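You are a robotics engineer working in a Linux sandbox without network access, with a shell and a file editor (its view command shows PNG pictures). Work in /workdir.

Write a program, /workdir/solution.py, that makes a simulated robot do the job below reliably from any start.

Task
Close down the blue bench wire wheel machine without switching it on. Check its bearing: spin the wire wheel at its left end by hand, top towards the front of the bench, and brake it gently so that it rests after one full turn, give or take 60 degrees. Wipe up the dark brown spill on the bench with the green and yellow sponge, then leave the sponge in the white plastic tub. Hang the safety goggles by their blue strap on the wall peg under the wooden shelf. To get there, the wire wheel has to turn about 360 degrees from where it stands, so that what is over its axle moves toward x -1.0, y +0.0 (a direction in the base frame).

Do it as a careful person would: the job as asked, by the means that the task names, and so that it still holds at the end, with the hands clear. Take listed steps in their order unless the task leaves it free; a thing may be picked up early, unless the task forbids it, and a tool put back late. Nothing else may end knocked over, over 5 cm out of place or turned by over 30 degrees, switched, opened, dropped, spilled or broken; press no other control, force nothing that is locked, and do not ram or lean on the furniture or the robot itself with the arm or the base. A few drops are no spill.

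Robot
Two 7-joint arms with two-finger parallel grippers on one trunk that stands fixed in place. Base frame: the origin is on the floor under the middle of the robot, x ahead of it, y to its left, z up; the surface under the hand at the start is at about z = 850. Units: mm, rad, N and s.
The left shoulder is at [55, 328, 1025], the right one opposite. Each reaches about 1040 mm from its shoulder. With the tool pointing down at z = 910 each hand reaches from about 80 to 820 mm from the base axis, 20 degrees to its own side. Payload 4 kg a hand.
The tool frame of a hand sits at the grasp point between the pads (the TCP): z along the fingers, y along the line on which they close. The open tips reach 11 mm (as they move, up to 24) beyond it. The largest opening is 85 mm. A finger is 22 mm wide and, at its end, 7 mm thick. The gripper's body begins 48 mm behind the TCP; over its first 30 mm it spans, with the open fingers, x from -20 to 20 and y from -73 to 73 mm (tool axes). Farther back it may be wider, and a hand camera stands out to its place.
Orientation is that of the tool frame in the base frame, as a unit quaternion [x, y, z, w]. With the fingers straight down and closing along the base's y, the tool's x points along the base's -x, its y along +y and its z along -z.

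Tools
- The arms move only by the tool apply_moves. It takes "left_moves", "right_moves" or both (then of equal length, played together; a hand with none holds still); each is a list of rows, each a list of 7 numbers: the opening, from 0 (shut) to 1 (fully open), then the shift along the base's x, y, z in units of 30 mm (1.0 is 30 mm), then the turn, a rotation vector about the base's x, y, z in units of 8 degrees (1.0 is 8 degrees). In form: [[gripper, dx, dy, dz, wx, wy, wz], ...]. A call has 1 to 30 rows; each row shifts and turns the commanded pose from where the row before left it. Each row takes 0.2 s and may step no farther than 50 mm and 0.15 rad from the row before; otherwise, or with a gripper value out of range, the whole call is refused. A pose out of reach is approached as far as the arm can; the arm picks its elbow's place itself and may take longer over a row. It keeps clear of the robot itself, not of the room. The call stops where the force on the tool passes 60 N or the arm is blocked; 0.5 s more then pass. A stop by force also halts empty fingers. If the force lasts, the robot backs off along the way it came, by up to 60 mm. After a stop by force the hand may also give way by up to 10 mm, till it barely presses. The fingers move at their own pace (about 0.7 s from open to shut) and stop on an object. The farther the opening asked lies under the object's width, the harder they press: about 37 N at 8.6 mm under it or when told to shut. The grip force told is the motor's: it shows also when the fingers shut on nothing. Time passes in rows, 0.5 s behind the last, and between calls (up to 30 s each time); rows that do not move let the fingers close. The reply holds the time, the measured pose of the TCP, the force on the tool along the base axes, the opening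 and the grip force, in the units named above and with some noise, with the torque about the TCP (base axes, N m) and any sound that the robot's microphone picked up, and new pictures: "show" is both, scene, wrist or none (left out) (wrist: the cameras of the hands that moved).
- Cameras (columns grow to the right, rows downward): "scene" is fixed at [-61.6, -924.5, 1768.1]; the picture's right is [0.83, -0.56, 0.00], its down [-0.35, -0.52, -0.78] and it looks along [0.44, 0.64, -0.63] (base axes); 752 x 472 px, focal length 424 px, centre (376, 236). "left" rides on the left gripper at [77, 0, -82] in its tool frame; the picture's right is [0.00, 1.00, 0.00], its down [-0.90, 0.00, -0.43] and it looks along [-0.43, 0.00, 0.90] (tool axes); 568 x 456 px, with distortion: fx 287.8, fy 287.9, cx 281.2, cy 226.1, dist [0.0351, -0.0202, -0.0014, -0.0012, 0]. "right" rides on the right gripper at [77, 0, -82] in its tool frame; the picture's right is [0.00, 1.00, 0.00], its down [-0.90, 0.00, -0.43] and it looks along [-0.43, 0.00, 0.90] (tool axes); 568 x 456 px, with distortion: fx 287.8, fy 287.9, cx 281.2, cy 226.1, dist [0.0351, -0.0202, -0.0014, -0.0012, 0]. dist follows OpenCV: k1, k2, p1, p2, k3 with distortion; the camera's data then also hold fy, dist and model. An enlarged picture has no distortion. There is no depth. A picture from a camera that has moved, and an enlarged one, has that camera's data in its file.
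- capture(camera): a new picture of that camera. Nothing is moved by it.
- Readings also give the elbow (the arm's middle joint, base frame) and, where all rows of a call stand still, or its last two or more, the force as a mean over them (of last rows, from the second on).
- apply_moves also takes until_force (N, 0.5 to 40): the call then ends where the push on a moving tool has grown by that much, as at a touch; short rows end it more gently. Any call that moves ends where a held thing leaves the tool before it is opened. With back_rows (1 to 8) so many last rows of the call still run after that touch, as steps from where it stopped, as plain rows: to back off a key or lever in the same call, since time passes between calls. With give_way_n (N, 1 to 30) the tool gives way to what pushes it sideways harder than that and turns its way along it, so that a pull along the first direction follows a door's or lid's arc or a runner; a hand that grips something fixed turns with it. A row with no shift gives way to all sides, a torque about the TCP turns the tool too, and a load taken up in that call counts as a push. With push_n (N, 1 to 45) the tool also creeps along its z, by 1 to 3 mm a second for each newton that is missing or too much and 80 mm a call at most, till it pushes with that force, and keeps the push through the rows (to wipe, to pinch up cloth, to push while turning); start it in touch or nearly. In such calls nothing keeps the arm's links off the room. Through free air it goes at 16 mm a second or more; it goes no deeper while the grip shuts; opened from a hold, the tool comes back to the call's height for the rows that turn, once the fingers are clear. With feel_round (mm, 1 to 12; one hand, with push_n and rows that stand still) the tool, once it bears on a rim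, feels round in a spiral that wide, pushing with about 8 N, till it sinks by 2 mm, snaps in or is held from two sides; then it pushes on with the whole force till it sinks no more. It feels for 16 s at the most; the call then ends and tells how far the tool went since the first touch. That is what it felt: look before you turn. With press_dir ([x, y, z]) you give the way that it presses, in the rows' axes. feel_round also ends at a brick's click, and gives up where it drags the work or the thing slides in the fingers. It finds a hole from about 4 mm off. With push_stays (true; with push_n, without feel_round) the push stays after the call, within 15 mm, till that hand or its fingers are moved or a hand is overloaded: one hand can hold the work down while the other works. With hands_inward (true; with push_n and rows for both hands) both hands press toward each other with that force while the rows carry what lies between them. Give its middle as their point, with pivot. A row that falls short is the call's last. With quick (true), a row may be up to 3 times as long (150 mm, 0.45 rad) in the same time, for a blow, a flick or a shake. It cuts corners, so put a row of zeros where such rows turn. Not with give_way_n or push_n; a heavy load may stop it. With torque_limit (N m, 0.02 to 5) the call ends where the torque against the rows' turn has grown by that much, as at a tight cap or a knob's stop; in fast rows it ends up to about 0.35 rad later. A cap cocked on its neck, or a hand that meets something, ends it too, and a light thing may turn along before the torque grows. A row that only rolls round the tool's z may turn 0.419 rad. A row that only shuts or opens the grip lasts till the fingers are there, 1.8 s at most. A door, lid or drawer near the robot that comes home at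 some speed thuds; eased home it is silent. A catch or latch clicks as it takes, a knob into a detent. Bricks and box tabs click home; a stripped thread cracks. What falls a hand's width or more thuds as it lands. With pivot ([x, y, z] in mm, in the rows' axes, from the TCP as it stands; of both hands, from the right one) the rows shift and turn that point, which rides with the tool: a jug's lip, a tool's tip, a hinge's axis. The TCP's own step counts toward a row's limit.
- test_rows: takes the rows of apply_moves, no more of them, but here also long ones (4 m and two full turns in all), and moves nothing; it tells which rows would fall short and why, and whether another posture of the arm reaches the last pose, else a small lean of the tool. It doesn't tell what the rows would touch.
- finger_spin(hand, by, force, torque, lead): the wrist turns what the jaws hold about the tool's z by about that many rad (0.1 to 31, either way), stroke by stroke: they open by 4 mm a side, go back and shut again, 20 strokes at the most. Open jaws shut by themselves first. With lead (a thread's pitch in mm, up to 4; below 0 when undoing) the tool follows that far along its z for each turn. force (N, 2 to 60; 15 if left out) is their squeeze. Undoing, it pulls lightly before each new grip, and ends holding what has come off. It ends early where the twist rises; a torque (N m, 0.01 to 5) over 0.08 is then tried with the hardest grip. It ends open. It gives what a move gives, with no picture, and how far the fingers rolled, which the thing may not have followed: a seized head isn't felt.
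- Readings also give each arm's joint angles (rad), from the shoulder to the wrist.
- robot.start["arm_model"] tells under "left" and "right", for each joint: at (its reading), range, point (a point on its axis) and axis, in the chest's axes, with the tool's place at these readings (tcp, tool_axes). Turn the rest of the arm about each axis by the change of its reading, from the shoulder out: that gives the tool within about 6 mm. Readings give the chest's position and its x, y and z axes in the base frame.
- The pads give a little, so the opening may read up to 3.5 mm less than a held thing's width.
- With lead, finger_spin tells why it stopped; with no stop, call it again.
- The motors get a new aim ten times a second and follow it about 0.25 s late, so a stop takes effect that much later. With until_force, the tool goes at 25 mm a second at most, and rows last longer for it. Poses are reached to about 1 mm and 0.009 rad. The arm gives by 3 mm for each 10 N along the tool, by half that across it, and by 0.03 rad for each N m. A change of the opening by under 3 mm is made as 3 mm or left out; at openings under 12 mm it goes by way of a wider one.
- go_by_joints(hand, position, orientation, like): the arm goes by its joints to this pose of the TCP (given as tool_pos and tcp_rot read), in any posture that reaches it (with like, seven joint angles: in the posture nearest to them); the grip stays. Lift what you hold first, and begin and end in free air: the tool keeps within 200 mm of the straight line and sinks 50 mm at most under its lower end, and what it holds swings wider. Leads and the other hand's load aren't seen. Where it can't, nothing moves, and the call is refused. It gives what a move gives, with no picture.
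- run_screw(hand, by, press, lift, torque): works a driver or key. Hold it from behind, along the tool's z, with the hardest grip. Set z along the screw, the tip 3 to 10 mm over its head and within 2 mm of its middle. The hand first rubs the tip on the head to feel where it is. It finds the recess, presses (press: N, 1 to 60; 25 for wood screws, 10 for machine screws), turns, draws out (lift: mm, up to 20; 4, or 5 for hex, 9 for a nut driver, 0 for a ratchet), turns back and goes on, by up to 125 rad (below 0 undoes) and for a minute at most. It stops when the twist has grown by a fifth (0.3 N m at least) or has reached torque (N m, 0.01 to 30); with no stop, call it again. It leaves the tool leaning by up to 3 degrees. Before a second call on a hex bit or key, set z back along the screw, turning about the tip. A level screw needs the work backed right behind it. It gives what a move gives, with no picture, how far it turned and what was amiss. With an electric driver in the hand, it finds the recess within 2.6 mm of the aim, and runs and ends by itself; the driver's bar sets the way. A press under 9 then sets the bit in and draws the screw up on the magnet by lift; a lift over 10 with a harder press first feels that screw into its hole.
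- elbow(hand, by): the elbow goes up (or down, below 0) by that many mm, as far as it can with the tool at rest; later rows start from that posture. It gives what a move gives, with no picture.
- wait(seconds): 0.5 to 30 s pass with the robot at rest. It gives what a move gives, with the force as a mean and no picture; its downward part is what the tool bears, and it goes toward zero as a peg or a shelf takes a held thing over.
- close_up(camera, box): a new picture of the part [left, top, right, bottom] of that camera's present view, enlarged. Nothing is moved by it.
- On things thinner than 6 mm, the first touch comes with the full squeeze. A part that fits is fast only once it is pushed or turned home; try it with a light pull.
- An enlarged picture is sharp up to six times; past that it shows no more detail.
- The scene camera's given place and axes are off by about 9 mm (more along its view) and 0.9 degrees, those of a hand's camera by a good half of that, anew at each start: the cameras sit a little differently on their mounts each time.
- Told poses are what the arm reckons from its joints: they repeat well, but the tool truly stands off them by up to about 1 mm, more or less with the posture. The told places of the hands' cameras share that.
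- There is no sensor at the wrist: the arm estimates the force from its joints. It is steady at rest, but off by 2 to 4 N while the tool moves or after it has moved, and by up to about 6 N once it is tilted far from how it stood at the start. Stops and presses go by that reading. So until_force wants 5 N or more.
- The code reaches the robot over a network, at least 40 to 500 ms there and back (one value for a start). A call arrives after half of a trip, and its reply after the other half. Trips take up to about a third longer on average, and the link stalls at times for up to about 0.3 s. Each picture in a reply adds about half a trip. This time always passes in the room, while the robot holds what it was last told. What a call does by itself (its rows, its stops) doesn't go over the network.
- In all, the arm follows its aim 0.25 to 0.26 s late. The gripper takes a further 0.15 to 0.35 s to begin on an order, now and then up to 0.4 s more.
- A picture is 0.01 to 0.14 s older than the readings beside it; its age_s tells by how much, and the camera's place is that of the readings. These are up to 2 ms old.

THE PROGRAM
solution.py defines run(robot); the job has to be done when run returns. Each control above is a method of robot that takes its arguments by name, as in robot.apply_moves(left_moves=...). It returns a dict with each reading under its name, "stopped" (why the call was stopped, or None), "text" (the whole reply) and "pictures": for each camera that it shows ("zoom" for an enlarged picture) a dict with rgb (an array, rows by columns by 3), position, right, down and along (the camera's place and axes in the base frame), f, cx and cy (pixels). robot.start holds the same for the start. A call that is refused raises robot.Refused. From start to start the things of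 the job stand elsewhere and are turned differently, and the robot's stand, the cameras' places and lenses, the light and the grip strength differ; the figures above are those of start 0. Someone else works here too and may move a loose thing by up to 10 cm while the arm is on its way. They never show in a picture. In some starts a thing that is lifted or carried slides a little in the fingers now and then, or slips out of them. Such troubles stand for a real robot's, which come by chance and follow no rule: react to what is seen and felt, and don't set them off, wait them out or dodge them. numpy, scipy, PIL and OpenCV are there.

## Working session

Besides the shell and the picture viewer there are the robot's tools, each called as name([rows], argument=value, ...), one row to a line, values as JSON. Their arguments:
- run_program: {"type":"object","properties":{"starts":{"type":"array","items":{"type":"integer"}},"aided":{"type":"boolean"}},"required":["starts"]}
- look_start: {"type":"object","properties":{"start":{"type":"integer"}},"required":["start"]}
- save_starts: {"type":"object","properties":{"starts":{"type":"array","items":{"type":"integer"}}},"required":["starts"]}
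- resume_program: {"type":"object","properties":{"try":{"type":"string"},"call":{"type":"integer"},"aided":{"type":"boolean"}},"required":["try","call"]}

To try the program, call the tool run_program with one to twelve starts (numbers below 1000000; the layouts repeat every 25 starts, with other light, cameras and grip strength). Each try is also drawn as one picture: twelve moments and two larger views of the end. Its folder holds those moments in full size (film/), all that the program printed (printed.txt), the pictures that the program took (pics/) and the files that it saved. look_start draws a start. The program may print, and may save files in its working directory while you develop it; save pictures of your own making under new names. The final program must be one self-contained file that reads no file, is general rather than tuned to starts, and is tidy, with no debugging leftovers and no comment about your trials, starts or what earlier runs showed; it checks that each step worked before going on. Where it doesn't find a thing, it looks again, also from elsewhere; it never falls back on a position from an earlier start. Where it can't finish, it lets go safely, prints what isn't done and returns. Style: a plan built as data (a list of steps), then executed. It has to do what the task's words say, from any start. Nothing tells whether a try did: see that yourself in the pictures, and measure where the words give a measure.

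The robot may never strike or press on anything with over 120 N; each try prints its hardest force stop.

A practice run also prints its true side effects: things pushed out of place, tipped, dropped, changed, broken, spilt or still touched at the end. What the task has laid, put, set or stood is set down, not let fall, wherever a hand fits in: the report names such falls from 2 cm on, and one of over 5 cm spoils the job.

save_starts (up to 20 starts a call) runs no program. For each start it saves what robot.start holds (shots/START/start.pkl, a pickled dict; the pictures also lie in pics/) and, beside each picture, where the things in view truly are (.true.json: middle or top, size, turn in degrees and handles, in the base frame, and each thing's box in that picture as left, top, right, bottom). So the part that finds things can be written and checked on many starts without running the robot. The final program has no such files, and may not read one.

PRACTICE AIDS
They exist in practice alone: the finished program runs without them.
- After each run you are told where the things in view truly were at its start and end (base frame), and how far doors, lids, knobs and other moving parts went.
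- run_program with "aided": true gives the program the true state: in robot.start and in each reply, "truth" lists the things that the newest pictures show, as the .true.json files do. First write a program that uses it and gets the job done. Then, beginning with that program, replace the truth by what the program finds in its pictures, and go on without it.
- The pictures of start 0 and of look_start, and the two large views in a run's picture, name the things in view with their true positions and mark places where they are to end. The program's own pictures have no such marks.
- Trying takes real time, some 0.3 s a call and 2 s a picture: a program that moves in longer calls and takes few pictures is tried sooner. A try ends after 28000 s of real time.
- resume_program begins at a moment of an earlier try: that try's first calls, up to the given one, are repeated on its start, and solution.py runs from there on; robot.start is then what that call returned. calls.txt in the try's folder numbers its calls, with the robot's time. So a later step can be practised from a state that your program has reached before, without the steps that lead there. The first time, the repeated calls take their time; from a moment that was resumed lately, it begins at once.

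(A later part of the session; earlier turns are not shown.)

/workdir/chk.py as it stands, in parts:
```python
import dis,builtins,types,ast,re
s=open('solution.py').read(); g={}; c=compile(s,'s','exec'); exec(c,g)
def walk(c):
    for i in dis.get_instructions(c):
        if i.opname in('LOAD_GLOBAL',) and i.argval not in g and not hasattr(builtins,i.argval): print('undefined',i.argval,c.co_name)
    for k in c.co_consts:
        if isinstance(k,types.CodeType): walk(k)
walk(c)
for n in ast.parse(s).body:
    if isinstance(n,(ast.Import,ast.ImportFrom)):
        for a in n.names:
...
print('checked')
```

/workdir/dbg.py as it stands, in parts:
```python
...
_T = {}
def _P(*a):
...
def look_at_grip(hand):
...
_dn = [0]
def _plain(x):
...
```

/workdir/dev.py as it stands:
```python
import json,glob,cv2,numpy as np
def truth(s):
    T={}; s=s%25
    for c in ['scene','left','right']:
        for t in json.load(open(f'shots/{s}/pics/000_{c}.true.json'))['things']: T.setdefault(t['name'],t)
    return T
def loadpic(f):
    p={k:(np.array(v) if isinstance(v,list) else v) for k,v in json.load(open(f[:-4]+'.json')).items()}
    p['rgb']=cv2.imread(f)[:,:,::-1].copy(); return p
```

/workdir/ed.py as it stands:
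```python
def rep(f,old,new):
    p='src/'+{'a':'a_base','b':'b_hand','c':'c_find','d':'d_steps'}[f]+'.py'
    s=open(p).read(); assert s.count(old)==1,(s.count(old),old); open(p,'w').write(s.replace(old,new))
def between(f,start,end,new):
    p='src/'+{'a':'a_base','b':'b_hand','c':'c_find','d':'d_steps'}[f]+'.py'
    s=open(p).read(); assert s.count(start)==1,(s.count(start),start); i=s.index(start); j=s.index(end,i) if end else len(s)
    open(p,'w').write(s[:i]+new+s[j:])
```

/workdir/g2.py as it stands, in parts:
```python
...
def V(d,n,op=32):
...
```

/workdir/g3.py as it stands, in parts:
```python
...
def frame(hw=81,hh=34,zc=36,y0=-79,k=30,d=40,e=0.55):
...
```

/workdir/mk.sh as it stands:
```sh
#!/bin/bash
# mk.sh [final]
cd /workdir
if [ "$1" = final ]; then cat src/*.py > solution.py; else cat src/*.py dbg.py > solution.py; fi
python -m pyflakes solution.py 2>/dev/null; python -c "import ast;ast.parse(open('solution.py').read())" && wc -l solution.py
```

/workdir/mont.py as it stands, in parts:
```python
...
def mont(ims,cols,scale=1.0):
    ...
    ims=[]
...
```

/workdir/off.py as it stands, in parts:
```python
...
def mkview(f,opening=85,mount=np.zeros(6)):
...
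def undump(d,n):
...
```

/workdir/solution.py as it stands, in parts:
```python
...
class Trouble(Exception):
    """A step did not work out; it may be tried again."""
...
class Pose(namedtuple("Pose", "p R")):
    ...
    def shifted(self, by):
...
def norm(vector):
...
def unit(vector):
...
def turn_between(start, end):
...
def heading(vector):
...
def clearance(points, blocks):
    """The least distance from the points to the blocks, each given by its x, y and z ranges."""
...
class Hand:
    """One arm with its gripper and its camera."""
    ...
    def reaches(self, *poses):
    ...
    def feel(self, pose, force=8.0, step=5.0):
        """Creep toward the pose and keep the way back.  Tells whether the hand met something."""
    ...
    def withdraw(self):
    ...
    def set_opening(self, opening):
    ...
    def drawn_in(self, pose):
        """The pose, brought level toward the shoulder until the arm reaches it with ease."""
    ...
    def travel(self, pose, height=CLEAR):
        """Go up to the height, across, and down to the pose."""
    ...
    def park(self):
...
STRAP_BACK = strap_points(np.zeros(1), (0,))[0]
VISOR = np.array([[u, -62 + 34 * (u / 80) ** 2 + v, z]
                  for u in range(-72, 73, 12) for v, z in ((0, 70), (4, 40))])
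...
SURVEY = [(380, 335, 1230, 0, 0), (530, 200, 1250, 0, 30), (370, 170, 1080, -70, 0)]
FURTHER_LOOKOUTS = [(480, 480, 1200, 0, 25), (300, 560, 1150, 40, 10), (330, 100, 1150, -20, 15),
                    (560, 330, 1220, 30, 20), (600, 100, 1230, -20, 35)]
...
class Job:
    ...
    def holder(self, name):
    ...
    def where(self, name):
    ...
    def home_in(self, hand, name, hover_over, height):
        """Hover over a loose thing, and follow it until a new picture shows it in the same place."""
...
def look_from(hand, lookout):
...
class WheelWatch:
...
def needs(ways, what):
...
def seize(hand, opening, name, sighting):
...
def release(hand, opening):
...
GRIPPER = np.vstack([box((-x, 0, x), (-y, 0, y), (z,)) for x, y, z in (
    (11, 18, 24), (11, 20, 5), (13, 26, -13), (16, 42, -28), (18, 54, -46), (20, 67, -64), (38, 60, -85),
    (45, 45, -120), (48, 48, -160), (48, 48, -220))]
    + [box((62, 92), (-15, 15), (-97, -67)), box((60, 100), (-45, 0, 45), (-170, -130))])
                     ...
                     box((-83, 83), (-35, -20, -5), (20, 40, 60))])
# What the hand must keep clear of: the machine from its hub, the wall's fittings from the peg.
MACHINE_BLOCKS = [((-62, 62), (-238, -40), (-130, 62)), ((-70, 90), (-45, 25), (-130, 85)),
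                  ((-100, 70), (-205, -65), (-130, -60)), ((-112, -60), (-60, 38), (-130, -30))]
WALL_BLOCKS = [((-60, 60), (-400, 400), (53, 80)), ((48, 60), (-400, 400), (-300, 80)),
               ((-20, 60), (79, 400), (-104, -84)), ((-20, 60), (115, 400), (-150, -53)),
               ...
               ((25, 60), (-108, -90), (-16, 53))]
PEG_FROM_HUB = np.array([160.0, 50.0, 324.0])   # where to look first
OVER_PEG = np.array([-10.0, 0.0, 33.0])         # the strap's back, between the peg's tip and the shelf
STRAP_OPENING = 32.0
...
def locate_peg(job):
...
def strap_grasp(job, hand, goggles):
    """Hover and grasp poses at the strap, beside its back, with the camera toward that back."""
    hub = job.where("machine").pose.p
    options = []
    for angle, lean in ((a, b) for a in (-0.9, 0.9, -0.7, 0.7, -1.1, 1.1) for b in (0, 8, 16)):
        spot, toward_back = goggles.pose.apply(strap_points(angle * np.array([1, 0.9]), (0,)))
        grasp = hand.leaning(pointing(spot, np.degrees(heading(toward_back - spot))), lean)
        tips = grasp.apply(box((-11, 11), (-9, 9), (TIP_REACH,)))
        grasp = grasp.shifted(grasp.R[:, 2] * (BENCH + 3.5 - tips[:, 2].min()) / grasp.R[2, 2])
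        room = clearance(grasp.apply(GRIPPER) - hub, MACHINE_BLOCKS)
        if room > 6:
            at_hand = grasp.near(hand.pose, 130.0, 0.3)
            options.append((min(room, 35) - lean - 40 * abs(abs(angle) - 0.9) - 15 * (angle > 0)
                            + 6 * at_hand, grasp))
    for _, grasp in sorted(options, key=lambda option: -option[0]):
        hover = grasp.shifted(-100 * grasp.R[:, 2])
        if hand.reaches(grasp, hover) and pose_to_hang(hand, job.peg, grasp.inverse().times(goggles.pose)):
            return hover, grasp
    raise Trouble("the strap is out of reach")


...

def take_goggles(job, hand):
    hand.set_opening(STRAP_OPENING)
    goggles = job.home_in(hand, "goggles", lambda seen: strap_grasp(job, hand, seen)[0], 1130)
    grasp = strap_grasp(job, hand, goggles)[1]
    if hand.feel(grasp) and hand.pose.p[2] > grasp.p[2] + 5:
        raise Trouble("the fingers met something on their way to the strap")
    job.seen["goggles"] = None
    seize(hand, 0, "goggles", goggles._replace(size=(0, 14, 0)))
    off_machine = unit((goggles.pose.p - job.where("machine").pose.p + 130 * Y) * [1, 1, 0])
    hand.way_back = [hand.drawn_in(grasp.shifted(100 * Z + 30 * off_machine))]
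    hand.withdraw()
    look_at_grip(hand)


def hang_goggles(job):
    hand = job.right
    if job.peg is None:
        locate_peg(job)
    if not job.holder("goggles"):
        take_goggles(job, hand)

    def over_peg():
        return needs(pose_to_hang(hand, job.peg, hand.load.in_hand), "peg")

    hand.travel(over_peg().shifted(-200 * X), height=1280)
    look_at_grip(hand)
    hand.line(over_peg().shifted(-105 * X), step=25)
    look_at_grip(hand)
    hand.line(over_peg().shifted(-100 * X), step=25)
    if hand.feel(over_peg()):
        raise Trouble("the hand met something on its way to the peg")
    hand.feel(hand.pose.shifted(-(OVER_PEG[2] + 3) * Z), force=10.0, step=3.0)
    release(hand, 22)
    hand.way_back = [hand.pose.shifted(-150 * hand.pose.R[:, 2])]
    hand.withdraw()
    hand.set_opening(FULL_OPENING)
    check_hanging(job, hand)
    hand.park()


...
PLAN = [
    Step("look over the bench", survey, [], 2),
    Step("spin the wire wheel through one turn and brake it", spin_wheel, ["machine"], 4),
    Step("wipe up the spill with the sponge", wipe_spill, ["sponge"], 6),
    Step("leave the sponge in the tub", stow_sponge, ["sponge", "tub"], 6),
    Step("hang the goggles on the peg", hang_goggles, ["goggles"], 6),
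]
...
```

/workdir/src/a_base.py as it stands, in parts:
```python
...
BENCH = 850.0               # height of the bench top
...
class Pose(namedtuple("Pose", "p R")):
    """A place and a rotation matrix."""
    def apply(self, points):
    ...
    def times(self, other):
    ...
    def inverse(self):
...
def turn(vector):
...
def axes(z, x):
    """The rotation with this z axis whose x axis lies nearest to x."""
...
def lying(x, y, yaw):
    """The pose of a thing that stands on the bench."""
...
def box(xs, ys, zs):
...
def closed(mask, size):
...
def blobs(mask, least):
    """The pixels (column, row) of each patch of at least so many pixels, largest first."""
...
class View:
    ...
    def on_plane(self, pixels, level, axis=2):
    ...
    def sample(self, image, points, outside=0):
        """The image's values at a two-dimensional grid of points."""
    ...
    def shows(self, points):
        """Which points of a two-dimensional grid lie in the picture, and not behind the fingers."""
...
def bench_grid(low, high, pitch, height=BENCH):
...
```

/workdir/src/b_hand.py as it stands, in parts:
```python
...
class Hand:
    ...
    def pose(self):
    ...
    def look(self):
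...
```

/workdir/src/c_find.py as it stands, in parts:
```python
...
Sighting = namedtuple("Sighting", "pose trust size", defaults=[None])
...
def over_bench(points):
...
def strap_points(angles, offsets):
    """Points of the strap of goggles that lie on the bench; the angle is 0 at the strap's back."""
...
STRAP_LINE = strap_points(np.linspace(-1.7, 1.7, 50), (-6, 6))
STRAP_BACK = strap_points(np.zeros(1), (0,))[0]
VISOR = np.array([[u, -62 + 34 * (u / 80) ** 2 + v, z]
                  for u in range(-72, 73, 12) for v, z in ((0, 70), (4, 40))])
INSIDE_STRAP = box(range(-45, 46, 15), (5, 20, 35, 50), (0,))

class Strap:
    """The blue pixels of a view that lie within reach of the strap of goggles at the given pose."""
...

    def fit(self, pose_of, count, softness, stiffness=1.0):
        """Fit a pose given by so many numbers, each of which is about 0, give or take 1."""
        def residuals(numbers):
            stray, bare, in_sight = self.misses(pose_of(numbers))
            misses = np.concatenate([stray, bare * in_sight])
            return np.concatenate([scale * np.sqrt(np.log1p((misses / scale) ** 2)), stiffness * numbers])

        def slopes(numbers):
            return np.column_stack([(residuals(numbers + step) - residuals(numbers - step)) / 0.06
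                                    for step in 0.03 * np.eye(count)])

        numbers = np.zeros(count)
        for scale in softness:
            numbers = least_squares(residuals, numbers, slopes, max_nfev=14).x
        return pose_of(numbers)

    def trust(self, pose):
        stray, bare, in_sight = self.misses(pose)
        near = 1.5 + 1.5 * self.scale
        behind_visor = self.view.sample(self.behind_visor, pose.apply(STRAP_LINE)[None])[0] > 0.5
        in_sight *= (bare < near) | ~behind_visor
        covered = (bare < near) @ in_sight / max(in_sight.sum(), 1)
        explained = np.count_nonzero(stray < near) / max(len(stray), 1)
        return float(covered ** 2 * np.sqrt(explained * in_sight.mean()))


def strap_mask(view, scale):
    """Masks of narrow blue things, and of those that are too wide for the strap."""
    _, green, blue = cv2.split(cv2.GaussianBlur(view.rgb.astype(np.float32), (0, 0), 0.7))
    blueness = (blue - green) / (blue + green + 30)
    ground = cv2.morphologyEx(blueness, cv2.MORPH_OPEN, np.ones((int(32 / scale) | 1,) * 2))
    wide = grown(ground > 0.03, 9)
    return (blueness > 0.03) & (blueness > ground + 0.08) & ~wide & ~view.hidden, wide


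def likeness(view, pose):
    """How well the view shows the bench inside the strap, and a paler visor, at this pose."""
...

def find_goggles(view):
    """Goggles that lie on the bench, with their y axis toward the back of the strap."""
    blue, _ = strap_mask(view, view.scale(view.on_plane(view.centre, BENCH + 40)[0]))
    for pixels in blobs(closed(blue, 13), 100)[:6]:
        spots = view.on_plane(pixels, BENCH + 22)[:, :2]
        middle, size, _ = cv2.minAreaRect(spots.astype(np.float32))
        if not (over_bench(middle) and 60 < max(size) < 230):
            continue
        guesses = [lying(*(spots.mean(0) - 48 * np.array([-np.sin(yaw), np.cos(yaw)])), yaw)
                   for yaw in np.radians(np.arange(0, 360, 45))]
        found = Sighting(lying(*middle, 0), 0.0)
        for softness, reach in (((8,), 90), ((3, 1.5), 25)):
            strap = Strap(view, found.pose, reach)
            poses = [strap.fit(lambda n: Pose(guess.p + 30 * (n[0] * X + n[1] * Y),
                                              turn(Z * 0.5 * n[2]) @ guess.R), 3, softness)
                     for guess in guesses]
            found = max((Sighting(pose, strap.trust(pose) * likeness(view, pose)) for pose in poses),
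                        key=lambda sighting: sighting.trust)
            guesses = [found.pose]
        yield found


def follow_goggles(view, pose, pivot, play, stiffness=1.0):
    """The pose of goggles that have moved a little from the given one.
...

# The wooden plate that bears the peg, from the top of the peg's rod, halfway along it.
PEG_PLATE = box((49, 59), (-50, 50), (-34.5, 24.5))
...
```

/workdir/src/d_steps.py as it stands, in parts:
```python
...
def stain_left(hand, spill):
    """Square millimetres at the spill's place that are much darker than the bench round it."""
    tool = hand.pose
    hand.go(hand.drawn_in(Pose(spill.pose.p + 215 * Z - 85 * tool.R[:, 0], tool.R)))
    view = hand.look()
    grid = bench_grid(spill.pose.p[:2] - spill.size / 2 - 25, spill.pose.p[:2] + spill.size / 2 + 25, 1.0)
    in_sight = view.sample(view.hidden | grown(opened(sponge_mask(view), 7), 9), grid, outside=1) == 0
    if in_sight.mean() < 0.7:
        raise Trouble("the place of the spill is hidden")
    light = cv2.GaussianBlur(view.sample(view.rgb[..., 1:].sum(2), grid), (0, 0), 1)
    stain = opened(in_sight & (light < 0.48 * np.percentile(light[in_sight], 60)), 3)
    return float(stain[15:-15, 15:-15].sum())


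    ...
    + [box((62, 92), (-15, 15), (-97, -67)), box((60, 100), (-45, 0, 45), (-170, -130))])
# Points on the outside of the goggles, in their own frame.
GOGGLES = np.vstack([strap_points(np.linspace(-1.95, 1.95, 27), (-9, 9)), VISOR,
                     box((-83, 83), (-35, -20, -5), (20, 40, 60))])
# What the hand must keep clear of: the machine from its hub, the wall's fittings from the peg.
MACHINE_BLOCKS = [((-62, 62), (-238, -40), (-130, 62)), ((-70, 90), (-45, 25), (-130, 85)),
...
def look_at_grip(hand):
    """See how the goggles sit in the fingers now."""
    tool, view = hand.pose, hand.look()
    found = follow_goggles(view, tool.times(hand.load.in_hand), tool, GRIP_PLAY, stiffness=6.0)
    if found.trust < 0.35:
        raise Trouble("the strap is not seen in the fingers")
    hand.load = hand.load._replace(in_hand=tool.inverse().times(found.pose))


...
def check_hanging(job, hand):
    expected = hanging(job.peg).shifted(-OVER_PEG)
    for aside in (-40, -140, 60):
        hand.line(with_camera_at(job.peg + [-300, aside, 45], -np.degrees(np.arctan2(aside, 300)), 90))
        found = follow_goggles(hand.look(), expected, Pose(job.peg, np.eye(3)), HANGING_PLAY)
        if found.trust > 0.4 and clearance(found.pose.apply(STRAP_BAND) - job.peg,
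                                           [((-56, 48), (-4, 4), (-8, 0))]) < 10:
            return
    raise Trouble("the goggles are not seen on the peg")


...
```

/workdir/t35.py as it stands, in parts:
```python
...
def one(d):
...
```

View /workdir/v/m.png

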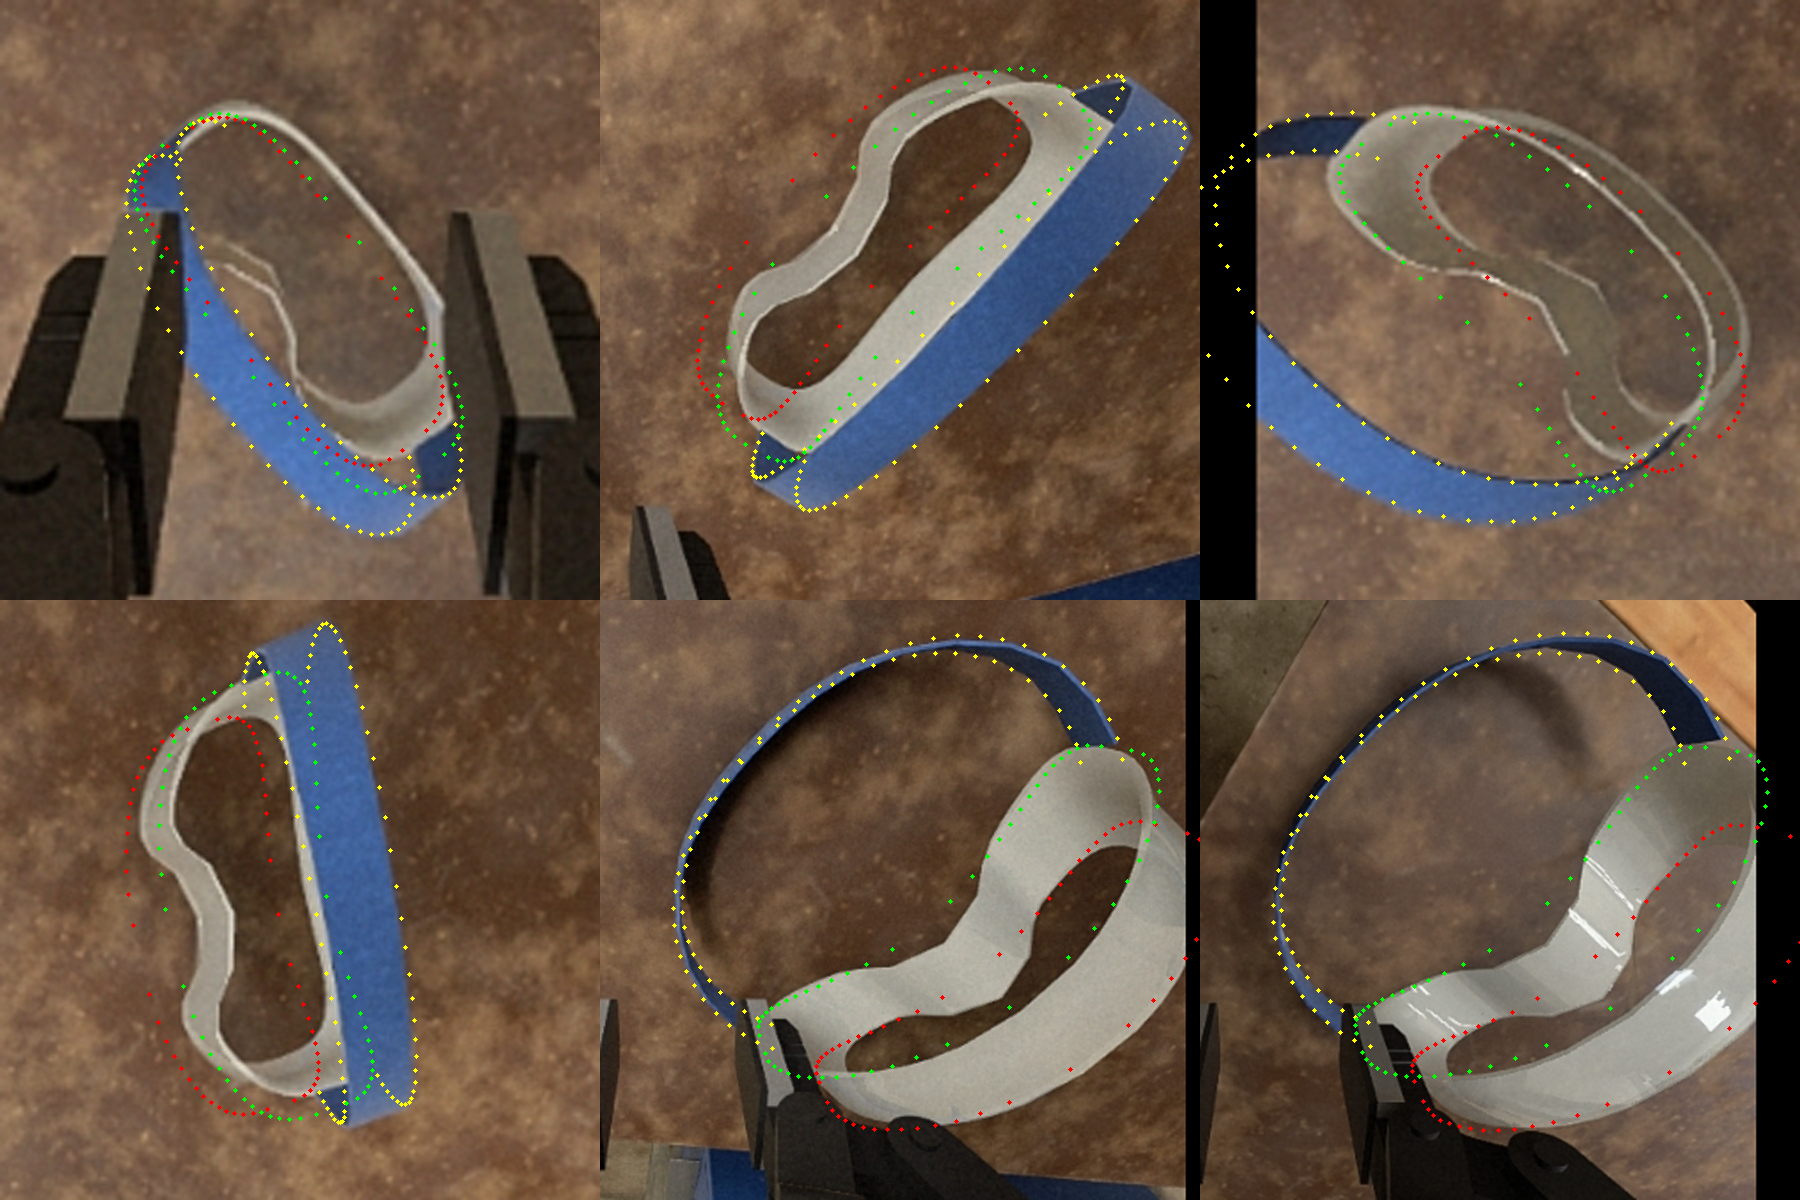

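```bash
cd /workdir && cat > g4.py <<'E'
# nominal effect of the band model
from off import *
import off,sys
from multiprocessing import Pool
def job(a):
    f,tilt,w=a
    d=np.array([0,np.sin(np.radians(tilt)),np.cos(np.radians(tilt))])
    mid=lambda an:strap_points(an,(0,))
    off.STRAP_BAND=np.vstack([mid(np.linspace(-1.95,1.95,160))+o*d for o in np.linspace(-w,w,10)])
    off.STRAP_LINE=np.vstack([mid(np.linspace(-1.7,1.7,50))+o*d for o in (-6,6)])
    a,k,T=undump(f.split('/')[1],int(f.split('/')[2][1:3]))
    if callable(a[0]):
        if a[0].__name__!='find_goggles': return None
        r=max(find_goggles(a[1][0]),key=lambda s:s.trust,default=None); kind=0
    else: r=follow_goggles(*a,**k); kind=1 if k else 2
    return r and (kind,r.trust,*r.pose.apply(STRAP_BACK),*r.pose.apply([0,-40,36]))
fs=sorted(glob.glob('runs/02[79]_*/d*.pkl')+glob.glob('runs/035_*/d*.pkl'))
with Pool(8) as p:
    base=None
    for tilt,w in ((0,9),(13,9),(13,10.5),(7,10)):
        R=p.map(job,[(f,tilt,w) for f in fs]); R=np.array([r for r in R if r]); base=R if base is None else base
        for k in range(3):
            m=R[:,0]==k; print(tilt,w,k,m.sum(),'trust min/med',R[m,1].min().round(2),np.median(R[m,1]).round(2),'shift med',np.median(R[m,2:]-base[m,2:],0),'max',np.abs(R[m,2:]-base[m,2:]).max(0))
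E
nproc; time OMP_NUM_THREADS=1 OPENBLAS_NUM_THREADS=1 python g4.py
python - <<'E'
from off import *
from mont import mont
# bench edges relative to the hub
ims=[]
for d,h in (('034_start1002',(800,-50)),('034_start1012',(850,-100)),('034_start1000',(700,-350)),('033_start1006',(650,-150)),('033_start1020',(800,-250)),('034_start1014',(650,-300))):
    g=bench_grid((h[0]-600,h[1]-550),(h[0]+250,h[1]+350),2.5); acc=np.zeros(g.shape); 
    for n in ('001','007','005'):
        fs=sorted(glob.glob(f'runs/{d}/pics/*_right.png')); v=mkview(fs[{'001':1,'005':2,'007':3}[n]]); m=v.shows(g); acc[m]=v.sample(v.rgb,g)[m]
    im=acc[::-1,::-1,::-1].astype(np.uint8).copy()
    cv2.rectangle(im,(0,0),(int((350+400)/2.5),int((250+480)/2.5)),(0,255,0),1); cv2.circle(im,(int((350+110)/2.5),int((250+230)/2.5)),34,(0,255,255),1); ims.append(im)
cv2.imwrite('v/m.png',mont(ims,3))
E
```

```text
2
0 9 0 30 trust min/med 0.4 0.74 shift med [0. 0. 0. 0. 0. 0.] max [0. 0. 0. 0. 0. 0.]
0 9 1 69 trust min/med 0.52 0.6 shift med [0. 0. 0. 0. 0. 0.] max [0. 0. 0. 0. 0. 0.]
0 9 2 23 trust min/med 0.94 0.99 shift med [0. 0. 0. 0. 0. 0.] max [0. 0. 0. 0. 0. 0.]
13 9 0 30 trust min/med 0.41 0.74 shift med [ 0.3  0.   0.  -0.1  0.   0. ] max [4.4 3.  0.  2.4 1.6 0. ]
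13 9 1 69 trust min/med 0.5 0.59 shift med [-4.5 -0.1  0.9  9.3  0.2  1.7] max [ 8.2  2.2 10.9 14.7  2.9 13.7]
13 9 2 23 trust min/med 0.94 0.99 shift med [-8.9 -0.7  0.8 10.6  1.1  2.2] max [11.3  3.   1.3 19.9  6.7  2.9]
13 10.5 0 30 trust min/med 0.41 0.76 shift med [ 0.3 -0.1  0.  -0.2  0.2  0. ] max [4.1 4.7 0.  2.4 1.8 0. ]
13 10.5 1 69 trust min/med 0.52 0.59 shift med [-3.9  0.   0.8  7.4  0.   1.3] max [ 6.8  2.5  8.8 13.   2.9 12.4]
13 10.5 2 23 trust min/med 0.93 0.99 shift med [-7.4 -0.4  0.7 10.7  1.   1.8] max [10.2  2.3  1.2 21.8  7.3  3. ]
7 10 0 30 trust min/med 0.42 0.75 shift med [ 0.4 -0.3  0.  -0.2  0.2  0. ] max [3.9 2.  0.  2.9 1.  0. ]
7 10 1 69 trust min/med 0.53 0.59 shift med [-1.5  0.1  0.4  3.   0.   0.3] max [4.7 2.  9.2 7.1 1.4 6.4]
7 10 2 23 trust min/med 0.94 0.99 shift med [-3.7 -0.3  0.4  5.8  0.7  0.7] max [6.1 2.5 0.6 7.8 2.9 1.1]
real	1m39.755s
user	3m13.433s
sys	0m1.748s
```

View /workdir/v/m.png

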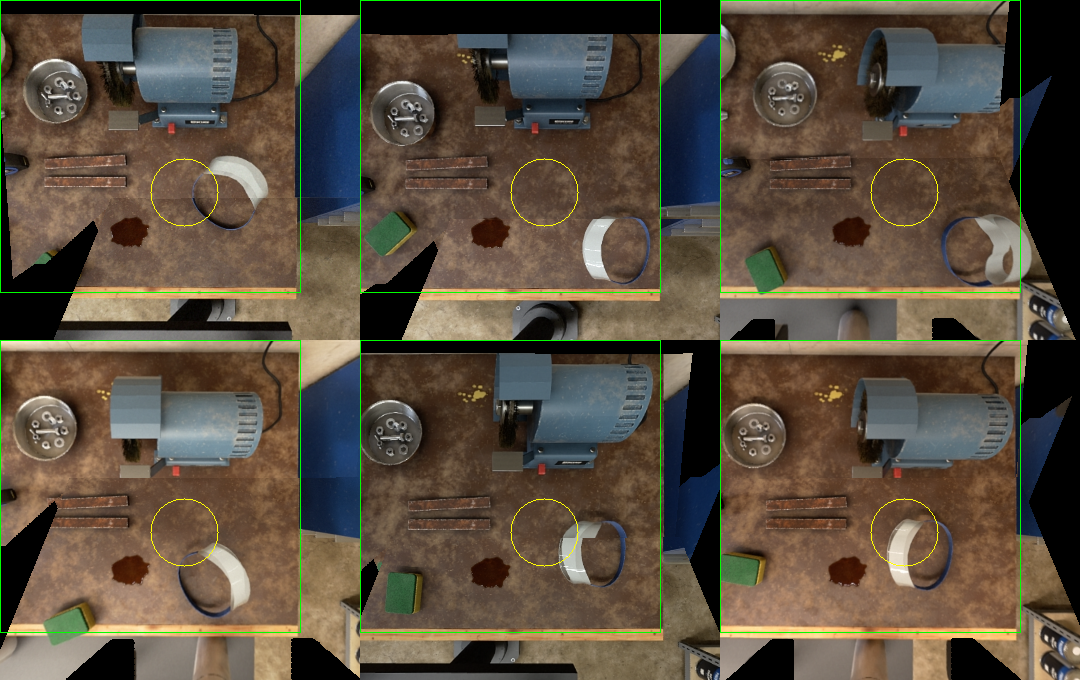

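```bash
cd /workdir && python - <<'E'
from ed import *
between('c','    def fit(self, pose_of, count','    def trust(self, pose):\n        stray','')
rep('c','def strap_mask(view, scale):','''def fit_strap(straps, pose_of, count, softness, stiffness=1.0):
    """Fit a pose given by so many numbers, each of which is about 0, give or take 1."""
    def residuals(numbers):
        misses = [strap.misses(pose_of(numbers)) for strap in straps]
        misses = np.concatenate([part for stray, bare, in_sight in misses for part in (stray, bare * in_sight)])
        return np.concatenate([scale * np.sqrt(np.log1p((misses / scale) ** 2)), stiffness * numbers])

    def slopes(numbers):
        return np.column_stack([(residuals(numbers + step) - residuals(numbers - step)) / 0.06
                                for step in 0.03 * np.eye(count)])

    numbers = np.zeros(count)
    for scale in softness:
        numbers = least_squares(residuals, numbers, slopes, max_nfev=14).x
    return pose_of(numbers)


def strap_mask(view, scale):''')
between('c','def find_goggles(view):','# The wooden plate that bears','''def blue_over_bench(view):
    return strap_mask(view, view.scale(view.on_plane(view.centre, BENCH + 40)[0]))[0]


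def strap_spots(view, blue, longest):
    """For each blue patch that may be the strap, its places if it lay on the bench."""
    for pixels in blobs(closed(blue, 13), 100)[:6]:
        spots = view.on_plane(pixels, BENCH + 22)
        middle, size, _ = cv2.minAreaRect(spots[:, :2].astype(np.float32))
        if over_bench(middle) and 60 < max(size) < longest:
            yield spots, middle


def find_goggles(view):
    """Goggles that lie on the bench, with their y axis toward the back of the strap."""
    for spots, middle in strap_spots(view, blue_over_bench(view), 230):
        guesses = [lying(*(spots.mean(0) - 48 * turn(Z * yaw)[:, 1])[:2], yaw)
                   for yaw in np.radians(np.arange(0, 360, 45))]
        found = Sighting(lying(*middle, 0), 0.0)
        for softness, reach in (((8,), 90), ((3, 1.5), 25)):
            strap = Strap(view, found.pose, reach)
            poses = [fit_strap([strap], lambda n: Pose(guess.p + 30 * (n[0] * X + n[1] * Y),
                                                       turn(Z * 0.5 * n[2]) @ guess.R), 3, softness)
                     for guess in guesses]
            found = max((Sighting(pose, strap.trust(pose) * likeness(view, pose)) for pose in poses),
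                        key=lambda sighting: sighting.trust)
            guesses = [found.pose]
        yield found


def follow_goggles(views, pose, pivot, play, stiffness=1.0):
    """The pose of goggles that have moved a little from the given one.

    The play tells how far they may have slid along and turned about the pivot's axes.
    The trust is that of the two views that show them best.
    """
    def moved(numbers):
        change = Pose(numbers[:3] * play[:3], turn(numbers[3:] * play[3:]))
        return pivot.times(change).times(pivot.inverse()).times(pose)

    straps = [Strap(view, pose, reach=10 + 2 * play[0]) for view in views]
    straps = [strap for strap in straps if len(strap.pixels) >= 30]
    if not straps:
        return Sighting(pose, 0.0)
    found = fit_strap(straps, moved, 6, (8, 3, 1.5), stiffness)
    return Sighting(found, sum(sorted(strap.trust(found) for strap in straps)[-2:]) / len(views[:2]))


def find_fallen_goggles(views):
    """Goggles that rest on the bench in any way, from several views; or None."""
    turns = Rotation.random(2000, random_state=0).as_matrix()
    lines = STRAP_LINE[::4] @ turns.transpose(0, 2, 1)
    levels = BENCH + lines[..., 2].mean(1) - (GOGGLES @ turns[:, 2].T).min(0)
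    blues = [blue_over_bench(view) for view in views]
    gaps = [cv2.distanceTransform((~blue).astype(np.uint8), cv2.DIST_L2, 5) for blue in blues]
    guesses = []
    for view, blue in zip(views, blues):
        for spots, _ in strap_spots(view, blue, 320):
            ray = spots.mean(0) - view.eye
            places = view.eye + np.outer((levels - view.eye[2]) / ray[2], ray) - lines.mean(1)
            points = lines + places[:, None]
            score = sum(np.mean((np.exp(-other.sample(gap, points) / 12) - 0.25) * other.shows(points), 1)
                        for other, gap in zip(views, gaps))
            guesses.append((score.max(), Pose(places[score.argmax()], turns[score.argmax()])))
    found = []
    for _, pose in sorted(guesses, key=lambda guess: -guess[0])[:4]:
        for play in (18.0, 6.0):
            pose, trust, _ = follow_goggles(views, pose, Pose(pose.apply(STRAP_LINE).mean(0), pose.R),
                                            play * np.repeat([1, 0.02], 3))
        found += [Sighting(pose, trust)] if trust > 0.42 else []
    return max(found, key=lambda sighting: sighting.trust, default=None)


''')
rep('c','INSIDE_STRAP = box','''# Points on the outside of the goggles.
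GOGGLES = np.vstack([strap_points(np.linspace(-1.95, 1.95, 27), (-9, 9)), VISOR,
                     box((-83, 83), (-35, -20, -5), (20, 40, 60))])
INSIDE_STRAP = box''')
between('d','# Points on the outside of the goggles, in their own frame.','# What the hand must keep','')
rep('d','''    tool, view = hand.pose, hand.look()
    found = follow_goggles(view, tool''','''    tool = hand.pose
    found = follow_goggles([hand.look()], tool''')
rep('d','follow_goggles(hand.look(), expected','follow_goggles([hand.look()], expected')
E
cat > g5.py <<'E'
from g2 import *
q,ps=pickle.load(open('v/gq.pkl','rb'))
for d,ns,c in ((A,(181,183,186,189,192,194,196,198),(506,-203,928)),(A,(181,183,186),(506,-203,928)),(B,(177,179,183,186,188,190,193,195),(388,-483,864))):
    t=time.time(); s=find_fallen_goggles([V(d,n) for n in ns]); print(d,round(time.time()-t,1),s and (s.pose.apply([0,0,37]),s.pose.R.round(2).tolist(),s.trust,s.pose.apply(STRAP_BACK)),c)
print(Pose(*ps[0]).apply(STRAP_BACK))
E
python g5.py
```

```text
034_start1002 16.0 (array([ 502.2, -201.4,  927.5]), [[0.78, -0.04, 0.62], [0.62, -0.06, -0.78], [0.07, 1.0, -0.02]], 1.0, array([ 482.4, -184.7, 1004.8])) (506, -203, 928)
034_start1002 4.4 (array([ 504.9, -198.7,  930.6]), [[-0.61, -0.7, -0.36], [-0.63, 0.17, 0.76], [-0.47, 0.69, -0.55]], 0.8791676077464365, array([ 460.7, -206.5,  998.7])) (506, -203, 928)
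034_start1012 9.9 (array([ 775.9, -309.1,  902.5]), [[0.32, 0.32, 0.89], [-0.21, 0.94, -0.27], [-0.92, -0.1, 0.37]], 0.5015333862937534, array([ 776.6, -229.5,  884.7])) (388, -483, 864)
[ 483.9 -184.  1004.8]
```

```bash
cd /workdir && cat > g6.py <<'E'
from g2 import *
import off
def dbg_follow(views,*a,**k):
    r=F0(views,*a,**k)
    if a[2][0]<10:
        st=[Strap(v,r.pose,22) for v in views]
        print('    ',r.pose.apply([0,0,37]),r.pose.apply(STRAP_BACK),round(r.trust,2),' '.join(f"{s.trust(r.pose):.2f}/{s.misses(r.pose)[2].mean():.1f}" if len(s.pixels) else f"-/{v.shows(r.pose.apply(STRAP_LINE)[None]).mean():.1f}" for s,v in zip(st,views)))
    return r
F0=off.follow_goggles; off.follow_goggles=dbg_follow
for d,ns,c in ((A,(181,183,186,189,192,194,196,198),(506,-203,928)),(A,(181,183,186),(506,-203,928)),(B,(177,179,183,186,188,190,193,195),(388,-483,864))):
    t=time.time(); s=find_fallen_goggles([V(d,n) for n in ns]); print(d,round(time.time()-t,1),s and (s.pose.apply([0,0,37]),s.trust,s.pose.apply(STRAP_BACK)),c)
E
python - <<'E'
from ed import *
between('c','def find_fallen_goggles(views):','# The wooden plate that bears','''def rough_poses(views):
    """Poses in which goggles would explain some blue patch in all the views, the likeliest first."""
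    turns = Rotation.random(4000, random_state=0).as_matrix()
    lines = STRAP_LINE[::4] @ turns.transpose(0, 2, 1)
    middles = lines.mean(1)
    # They rest on the bench with their lowest point, or with the visor while the strap hangs over the edge.
    lowest = np.concatenate([(points @ half[:, 2].T).min(0)
                             for points, half in zip((GOGGLES, VISOR), np.split(turns, 2))])
    blues = [blue_over_bench(view) for view in views]
    gaps = [cv2.distanceTransform((~blue).astype(np.uint8), cv2.DIST_L2, 5) for blue in blues]
    ranked = []
    for view, blue in zip(views, blues):
        for spots, _ in strap_spots(view, blue, 320):
            ray = spots.mean(0) - view.eye
            places = view.eye + np.outer((BENCH - lowest + middles[:, 2] - view.eye[2]) / ray[2], ray) - middles
            points = lines + places[:, None]
            score = sum(np.mean((np.exp(-other.sample(gap, points) / 12) - 0.25) * other.shows(points), 1)
                        for other, gap in zip(views, gaps))
            ranked += [(score[i] - 0.3 * rank, Pose(places[i], turns[i]))
                       for rank, i in enumerate(np.argsort(-score)[:3])]
    return [pose for _, pose in sorted(ranked, key=lambda entry: -entry[0])]


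def find_fallen_goggles(views):
    """Goggles in any pose, from several views; or None."""
    found = []
    for pose in rough_poses(views)[:6]:
        for play in (18.0, 6.0):
            pose, trust, _ = follow_goggles(views, pose, Pose(pose.apply(STRAP_LINE).mean(0), pose.R),
                                            play * np.repeat([1, 0.02], 3))
        found += [Sighting(pose, trust)] if trust > 0.42 else []
    return max(found, key=lambda sighting: sighting.trust, default=None)


''')
E
python g6.py
```

```text
     [ 506.1 -200.8  931. ] [ 470.4 -197.3 1004.2] 0.99 0.80/0.8 0.72/0.6 0.99/1.0 0.62/0.6 0.33/0.1 0.99/1.0 0.67/0.5 0.54/0.3
     [ 502.2 -201.4  927.5] [ 482.4 -184.7 1004.8] 1.0 0.83/0.7 0.81/0.7 1.00/1.0 0.77/0.6 0.20/0.0 1.00/1.0 0.75/0.6 0.62/0.4
     [ 504.  -202.2  927.9] [ 480.2 -188.5 1004.7] 1.0 0.74/0.7 0.76/0.7 1.00/1.0 0.67/0.6 0.23/0.1 1.00/1.0 0.68/0.5 0.60/0.4
     [ 504.  -202.2  927.9] [ 480.2 -188.4 1004.7] 1.0 0.74/0.7 0.76/0.7 1.00/1.0 0.67/0.6 0.23/0.1 1.00/1.0 0.68/0.5 0.60/0.4
     [ 505.7 -199.6  930.3] [ 464.1 -199.6 1000.5] 0.97 0.90/0.8 0.77/0.6 0.96/1.0 0.71/0.6 0.37/0.1 0.98/1.0 0.70/0.5 0.51/0.3
     [ 504.8 -200.8  930.6] [ 474.3 -193.7 1005.9] 0.99 0.78/0.8 0.74/0.6 1.00/1.0 0.65/0.6 0.28/0.1 0.99/1.0 0.67/0.5 0.57/0.3
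034_start1002 27.1 (array([ 502.2, -201.4,  927.5]), 1.0, array([ 482.4, -184.7, 1004.8])) (506, -203, 928)
     [ 504.9 -198.7  930.6] [ 460.7 -206.5  998.7] 0.88 0.85/0.9 0.70/0.6 0.91/1.0
     [ 499.2 -200.6  929.3] [ 493.9 -177.8 1007.5] 0.83 0.73/0.7 0.79/0.7 0.87/1.0
     [ 504.3 -198.6  930.1] [ 458.6 -205.3  997.3] 0.92 0.91/0.9 0.76/0.6 0.94/1.0
     [ 500.2 -196.3  929.3] [ 476.5 -191.2 1007.2] 0.81 0.80/0.8 0.77/0.6 0.83/1.0
     [ 500.6 -201.9  930. ] [ 494.6 -175.4 1006.9] 0.89 0.79/0.6 0.79/0.7 0.98/1.0
     [ 504.3 -198.   929.5] [ 453.9 -210.3  992.5] 0.91 0.92/0.9 0.76/0.6 0.90/1.0
034_start1002 8.8 (array([ 504.3, -198.6,  930.1]), 0.9245308407477592, array([ 458.6, -205.3,  997.3])) (506, -203, 928)
     [ 390.9 -483.3  864.3] [ 344.7 -506.3  801.1] 0.82 0.71/1.0 0.45/0.4 0.62/0.4 0.62/0.6 0.93/1.0 0.35/0.8 0.28/0.9 -/0.0
     [ 386.9 -483.9  863.6] [ 360.7 -521.3  796.1] 0.83 0.64/1.0 0.49/0.5 0.57/0.3 0.66/0.6 1.00/1.0 0.34/0.7 0.47/1.0 -/0.0
     [ 774.1 -209.5  918.4] [ 792.3 -242.   845.8] 0.34 -/0.0 0.32/0.8 -/0.0 0.29/0.9 -/0.0 -/0.0 0.32/0.8 0.34/0.8
     [ 781.  -310.   914.8] [ 771.7 -235.4  883.1] 0.51 -/0.0 0.50/0.7 -/0.0 0.27/0.7 -/0.0 -/0.0 0.51/0.7 0.19/0.8
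     [ 779.2 -312.8  908.4] [ 771.5 -233.   893.4] 0.38 -/0.0 0.45/0.6 -/0.0 0.36/0.7 -/0.0 -/0.0 0.31/0.8 0.17/0.6
     [ 782.7 -310.1  904. ] [ 776.8 -233.6  876.4] 0.5 -/0.0 0.47/0.7 -/0.0 0.31/0.7 -/0.0 -/0.0 0.48/0.8 0.52/0.5
034_start1012 16.8 (array([ 386.9, -483.9,  863.6]), 0.8301040292948141, array([ 360.7, -521.3,  796.1])) (388, -483, 864)
```

```bash
cd /workdir && python - <<'E'
from ed import *
rep('c','''    The trust is that of the two views that show them best.
''','''    Each view that shows them adds to the trust.
''')
rep('c','sum(sorted(strap.trust(found) for strap in straps)[-2:]) / len(views[:2])','norm([strap.trust(found) for strap in straps])')
between('c','def find_fallen_goggles(views):','# The wooden plate that bears','''def refine_goggles(views, pose, play):
    middle = Pose(pose.apply(STRAP_LINE).mean(0), pose.R)
    return follow_goggles(views, pose, middle, play * np.repeat([1, 0.02], 3))


def find_fallen_goggles(views):
    """Goggles in any pose that two or more views show, or None.

    The strap looks alike from both sides; the side of its loop that faces up is taken for its top.
    """
    fits = [refine_goggles(views, refine_goggles(views, pose, 18.0).pose, 6.0)
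            for pose in rough_poses(views)[:6]]
    found = max(fits, key=lambda sighting: sighting.trust, default=None)
    if found is None or found.trust < 1.1:
        return None
    if (found.pose.R @ STRAP_TOP)[2] > 0:
        return found
    over = turn(np.pi * np.cross(STRAP_TOP, X))
    return refine_goggles(views, found.pose.times(Pose(STRAP_BACK - over @ STRAP_BACK, over)), 3.0)


''')
rep('c','''VISOR = np.array(''','''STRAP_TOP = unit([0, 0.36, 0.93])       # square to the plane of the loop
VISOR = np.array(''')

rep('d','''WALL_BLOCKS = [''','''BENCH_BLOCK = ((-505, 230), (-408, 1500), (-200, -130))
WALL_BLOCKS = [''')
rep('d','# What the hand must keep clear of: the machine from its hub, the wall\'s fittings from the peg.','# What the hand must keep clear of: machine and bench from the hub, the wall\'s fittings from the peg.')
rep('d','''PEG_FROM_HUB =''','''FREE_PLACE = np.array([-230.0, -110.0, -130.0])  # from the hub: bare bench, far from its edges
PEG_FROM_HUB =''')
rep('d','''            return hover, grasp
    raise Trouble("the strap is out of reach")
''','''            return hover, grasp
    return None
''')
between('d','def take_goggles(job, hand):','    def over_peg():','''def pinch_strap(job, hand, goggles, grasp):
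    """Shut the fingers on the strap, and bring the goggles low over the free place."""
    if hand.feel(grasp) and norm(hand.pose.p - grasp.p) > 6:
        raise Trouble("the fingers met something on their way to the strap")
    job.seen["goggles"] = None
    seize(hand, 0, "goggles", goggles._replace(size=(0, 14, 0)))
    hub, middle = job.where("machine").pose.p, goggles.pose.apply(GOGGLES).mean(0)
    off_machine = unit((middle - hub + 130 * Y) * [1, 1, 0])
    across = (hub + FREE_PLACE - middle) * [1, 1, 0]
    lifted = grasp.shifted(Z * (BENCH + 80 - min(goggles.pose.apply(GOGGLES)[:, 2].min(), BENCH)))
    hand.way_back = [hand.drawn_in(lifted.shifted(shift))
                     for shift in (across, min(across[0], 0) * X, 15 * off_machine)]
    hand.withdraw()


def take_goggles(job, hand):
    hand.set_opening(STRAP_OPENING)
    goggles = job.home_in(hand, "goggles", lambda seen: needs(strap_grasp(job, hand, seen), "strap")[0], 1130)
    pinch_strap(job, hand, goggles, needs(strap_grasp(job, hand, goggles), "strap")[1])
    look_at_grip(hand)


def pose_to_lay(job, hand, in_hand):
    """The tool's pose that sets the goggles on the free place, flat or nearly so; or None."""
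    hub = job.where("machine").pose.p
    options = []
    for yaw, tilt in ((a, b) for a in np.radians(np.arange(0, 360, 30)) for b in np.radians([0, 12, 24, 36])):
        rotation = turn(Z * yaw) @ turn(X * tilt)
        goggles = Pose(hub + FREE_PLACE - Z * (GOGGLES @ rotation[2]).min(), rotation)
        tool = goggles.times(in_hand.inverse())
        fingers = tool.R[:, 2]
        if fingers[2] < -0.55 and fingers[0] > -0.25 and clearance(
                tool.apply(GRIPPER) - hub, MACHINE_BLOCKS) > 20:
            options.append((tilt + fingers[2] + 0.1 * norm(turn_between(hand.pose.R, tool.R)), tool))
    ranked = (tool for _, tool in sorted(options, key=lambda option: option[0]))
    return next((tool for tool in ranked if hand.reaches(tool, tool.shifted(-90 * tool.R[:, 2]))), None)


def lay_flat(job, hand):
    """Lay the goggles that the hand holds on the free place."""
    resting = needs(pose_to_lay(job, hand, hand.load.in_hand), "free place")
    hand.travel(resting.shifted(70 * Z), 1100)
    hand.feel(resting.shifted(-3 * Z))
    goggles = hand.pose.times(hand.load.in_hand)
    release(hand, STRAP_OPENING)
    hand.way_back = [hand.pose.shifted(-90 * resting.R[:, 2])]
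    hand.withdraw()
    job.seen["goggles"] = Sighting(lying(*goggles.p[:2], heading(goggles.R[:, 0])), 0.5)


def any_strap_grasp(job, hand, goggles):
    """Hover and grasp poses at the strap of goggles in any pose, as upright as may be; or None."""
    hub, top = job.where("machine").pose.p, goggles.pose.R @ STRAP_TOP
    options = []
    for angle in np.linspace(-1.4, 1.4, 8):
        spot, toward_back = goggles.pose.apply(strap_points(angle * np.array([1, 0.9]), (0,)))
        along = unit(toward_back - spot)
        for slant, side in ((a, b) for a in np.radians([0, 22, 45]) for b in (1, -1)):
            fingers = -top * np.cos(slant) - along * np.sin(slant)
            grasp = Pose(spot - 12 * fingers, axes(fingers, side * along))
            room = clearance(grasp.apply(GRIPPER) - hub, MACHINE_BLOCKS + [BENCH_BLOCK])
            if room > 4 and fingers[2] < -0.3:
                options.append((min(room, 20) / 100 - fingers[2] - 0.2 * slant + 0.05 * side, grasp))
    for _, grasp in sorted(options, key=lambda option: -option[0]):
        hover = grasp.shifted(-100 * grasp.R[:, 2])
        if hand.reaches(grasp, hover) and pose_to_lay(job, hand, grasp.inverse().times(goggles.pose)):
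            return hover, grasp
    return None


def recover_goggles(job, hand):
    """Look for goggles that may have fallen, and lay them flat unless they can be taken as they are."""
    views = []
    for looker in (hand, job.other(hand)):
        views += [look_from(looker, lookout) for lookout in SURVEY + FURTHER_LOOKOUTS]
        looker.park()
        goggles = find_fallen_goggles(views)
        if goggles:
            break
    else:
        raise Trouble("the goggles cannot be found")
    flat = Sighting(lying(*goggles.pose.p[:2], heading(goggles.pose.R[:, 0])), 0.5)
    strays = np.linalg.norm(flat.pose.apply(STRAP_LINE) - goggles.pose.apply(STRAP_LINE), axis=1)
    if strays.max() < 10 and strap_grasp(job, hand, flat):
        job.seen["goggles"] = flat
        return
    hover, grasp = needs(any_strap_grasp(job, hand, goggles), "strap")
    hand.set_opening(STRAP_OPENING)
    hand.travel(hover, 1160)
    if refine_goggles([hand.look()], goggles.pose, 3.0).trust < 0.3:
        raise Trouble("the goggles are no longer where they were")
    pinch_strap(job, hand, goggles, grasp)
    lay_flat(job, hand)


def hang_goggles(job):
    hand = job.right
    if job.holder("goggles"):
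        lay_flat(job, hand)
    locate_peg(job)
    if job.seen["goggles"] is None:
        recover_goggles(job, hand)
    take_goggles(job, hand)

''')
rep('d','height=1280)','height=1160)')
rep('d','hang_goggles, ["goggles"], 6)','hang_goggles, ["goggles"], 8)')
E
cat > drop.py <<'E'

# ======== DROP TESTS
import os as _os
PLAN[:] = [PLAN[0], PLAN[4]._replace(tries=14)]
_rng = np.random.default_rng()
_left = [int(_os.environ.get("DROPS", DROPS))]
_due = [None]
_c0 = Hand._call
def _tg(): 
    t = _T.get("safety goggles"); return t and (t["centre"], t.get("yaw"), t.get("tilt"), t.get("foot_top_z"))
def _call(self, tool, may_stop=False, **k):
    if self.load and self.load.name == "goggles" and _armed[0] and tool != "wait":
        if _due[0] is None: _due[0] = int(_rng.choice(WHEN))
        _due[0] -= 1
        if _due[0] < 0 and _left[0] > 0:
            _left[0] -= 1; _due[0] = None; _armed[0] = False
            _P("## DROP at", self.pose.p - _J[0].where("machine").pose.p, "tilt", round(np.degrees(np.arccos(-self.pose.R[2, 2]))))
            self.asked = 30.0
            return _c0(self, "apply_moves", right_moves=[[30 / 85, 0, 0, 0, 0, 0, 0]] * 6)
    return _c0(self, tool, may_stop, **k)
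Hand._call = _call
_armed, _J = [False], [None]
_tk = take_goggles
def take_goggles(job, hand):
    _J[0] = job; _armed[0] = True; _due[0] = None; _tk(job, hand)
_ff = find_fallen_goggles
def find_fallen_goggles(views):
    t0 = _time.time(); r = _ff(views); _dn[0] += 1
    _pk.dump(([_plain(list(views))], {}, dict(_T)), open(f"d{_dn[0]:02d}_fall.pkl", "wb"))
    _P("## FALLEN", _dn[0], len(views), f"{_time.time() - t0:.0f}s", r and (r.pose.apply([0, 0, 37]), "from hub", r.pose.apply([0, 0, 37])[:2] - _J[0].where("machine").pose.p[:2], "top", (100 * r.pose.R[2]).round(), round(r.trust, 2)), "TRUE", _tg()); return r
_ag = any_strap_grasp
def any_strap_grasp(job, hand, g):
    r = _ag(job, hand, g); _P("## PINCH", r and (g.pose.inverse().apply(r[1].p), 100 * r[1].R[:, 2])); return r
_lf = lay_flat
def lay_flat(job, hand):
    _lf(job, hand); _P("## LAID", job.seen["goggles"].pose.p, 100 * hand.pose.R[:, 2])
E
cat > mkd.sh <<'E'
#!/bin/bash
# mkd.sh DROPS WHEN
cd /workdir; (cat src/*.py dbg.py; echo "DROPS=$1; WHEN=$2"; cat drop.py) > solution.py; wc -l solution.py
E
chmod +x mkd.sh; ./mk.sh final; python chk.py; ./mkd.sh 3 "[3,4,5,6,7]"
cat > dl.sh <<'E'
#!/bin/bash
for d in runs/$1_*; do echo "-- $d"; grep -E '^(##|!!|== END)' $d/log.txt | tail -n +2 | sed -E -e 's/array//g' -e 's/np.float64//g' -e 's/!! TROUBLE.*\] <?[a-z_>.]*/!! /' -e 's/  */ /g' -e "s/[()',]//g" -e 's/\.0\b//g' | grep -v 'left the right' | cut -c1-190; done
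E
chmod +x dl.sh
```

```text
1592 solution.py
checked
1702 solution.py
```

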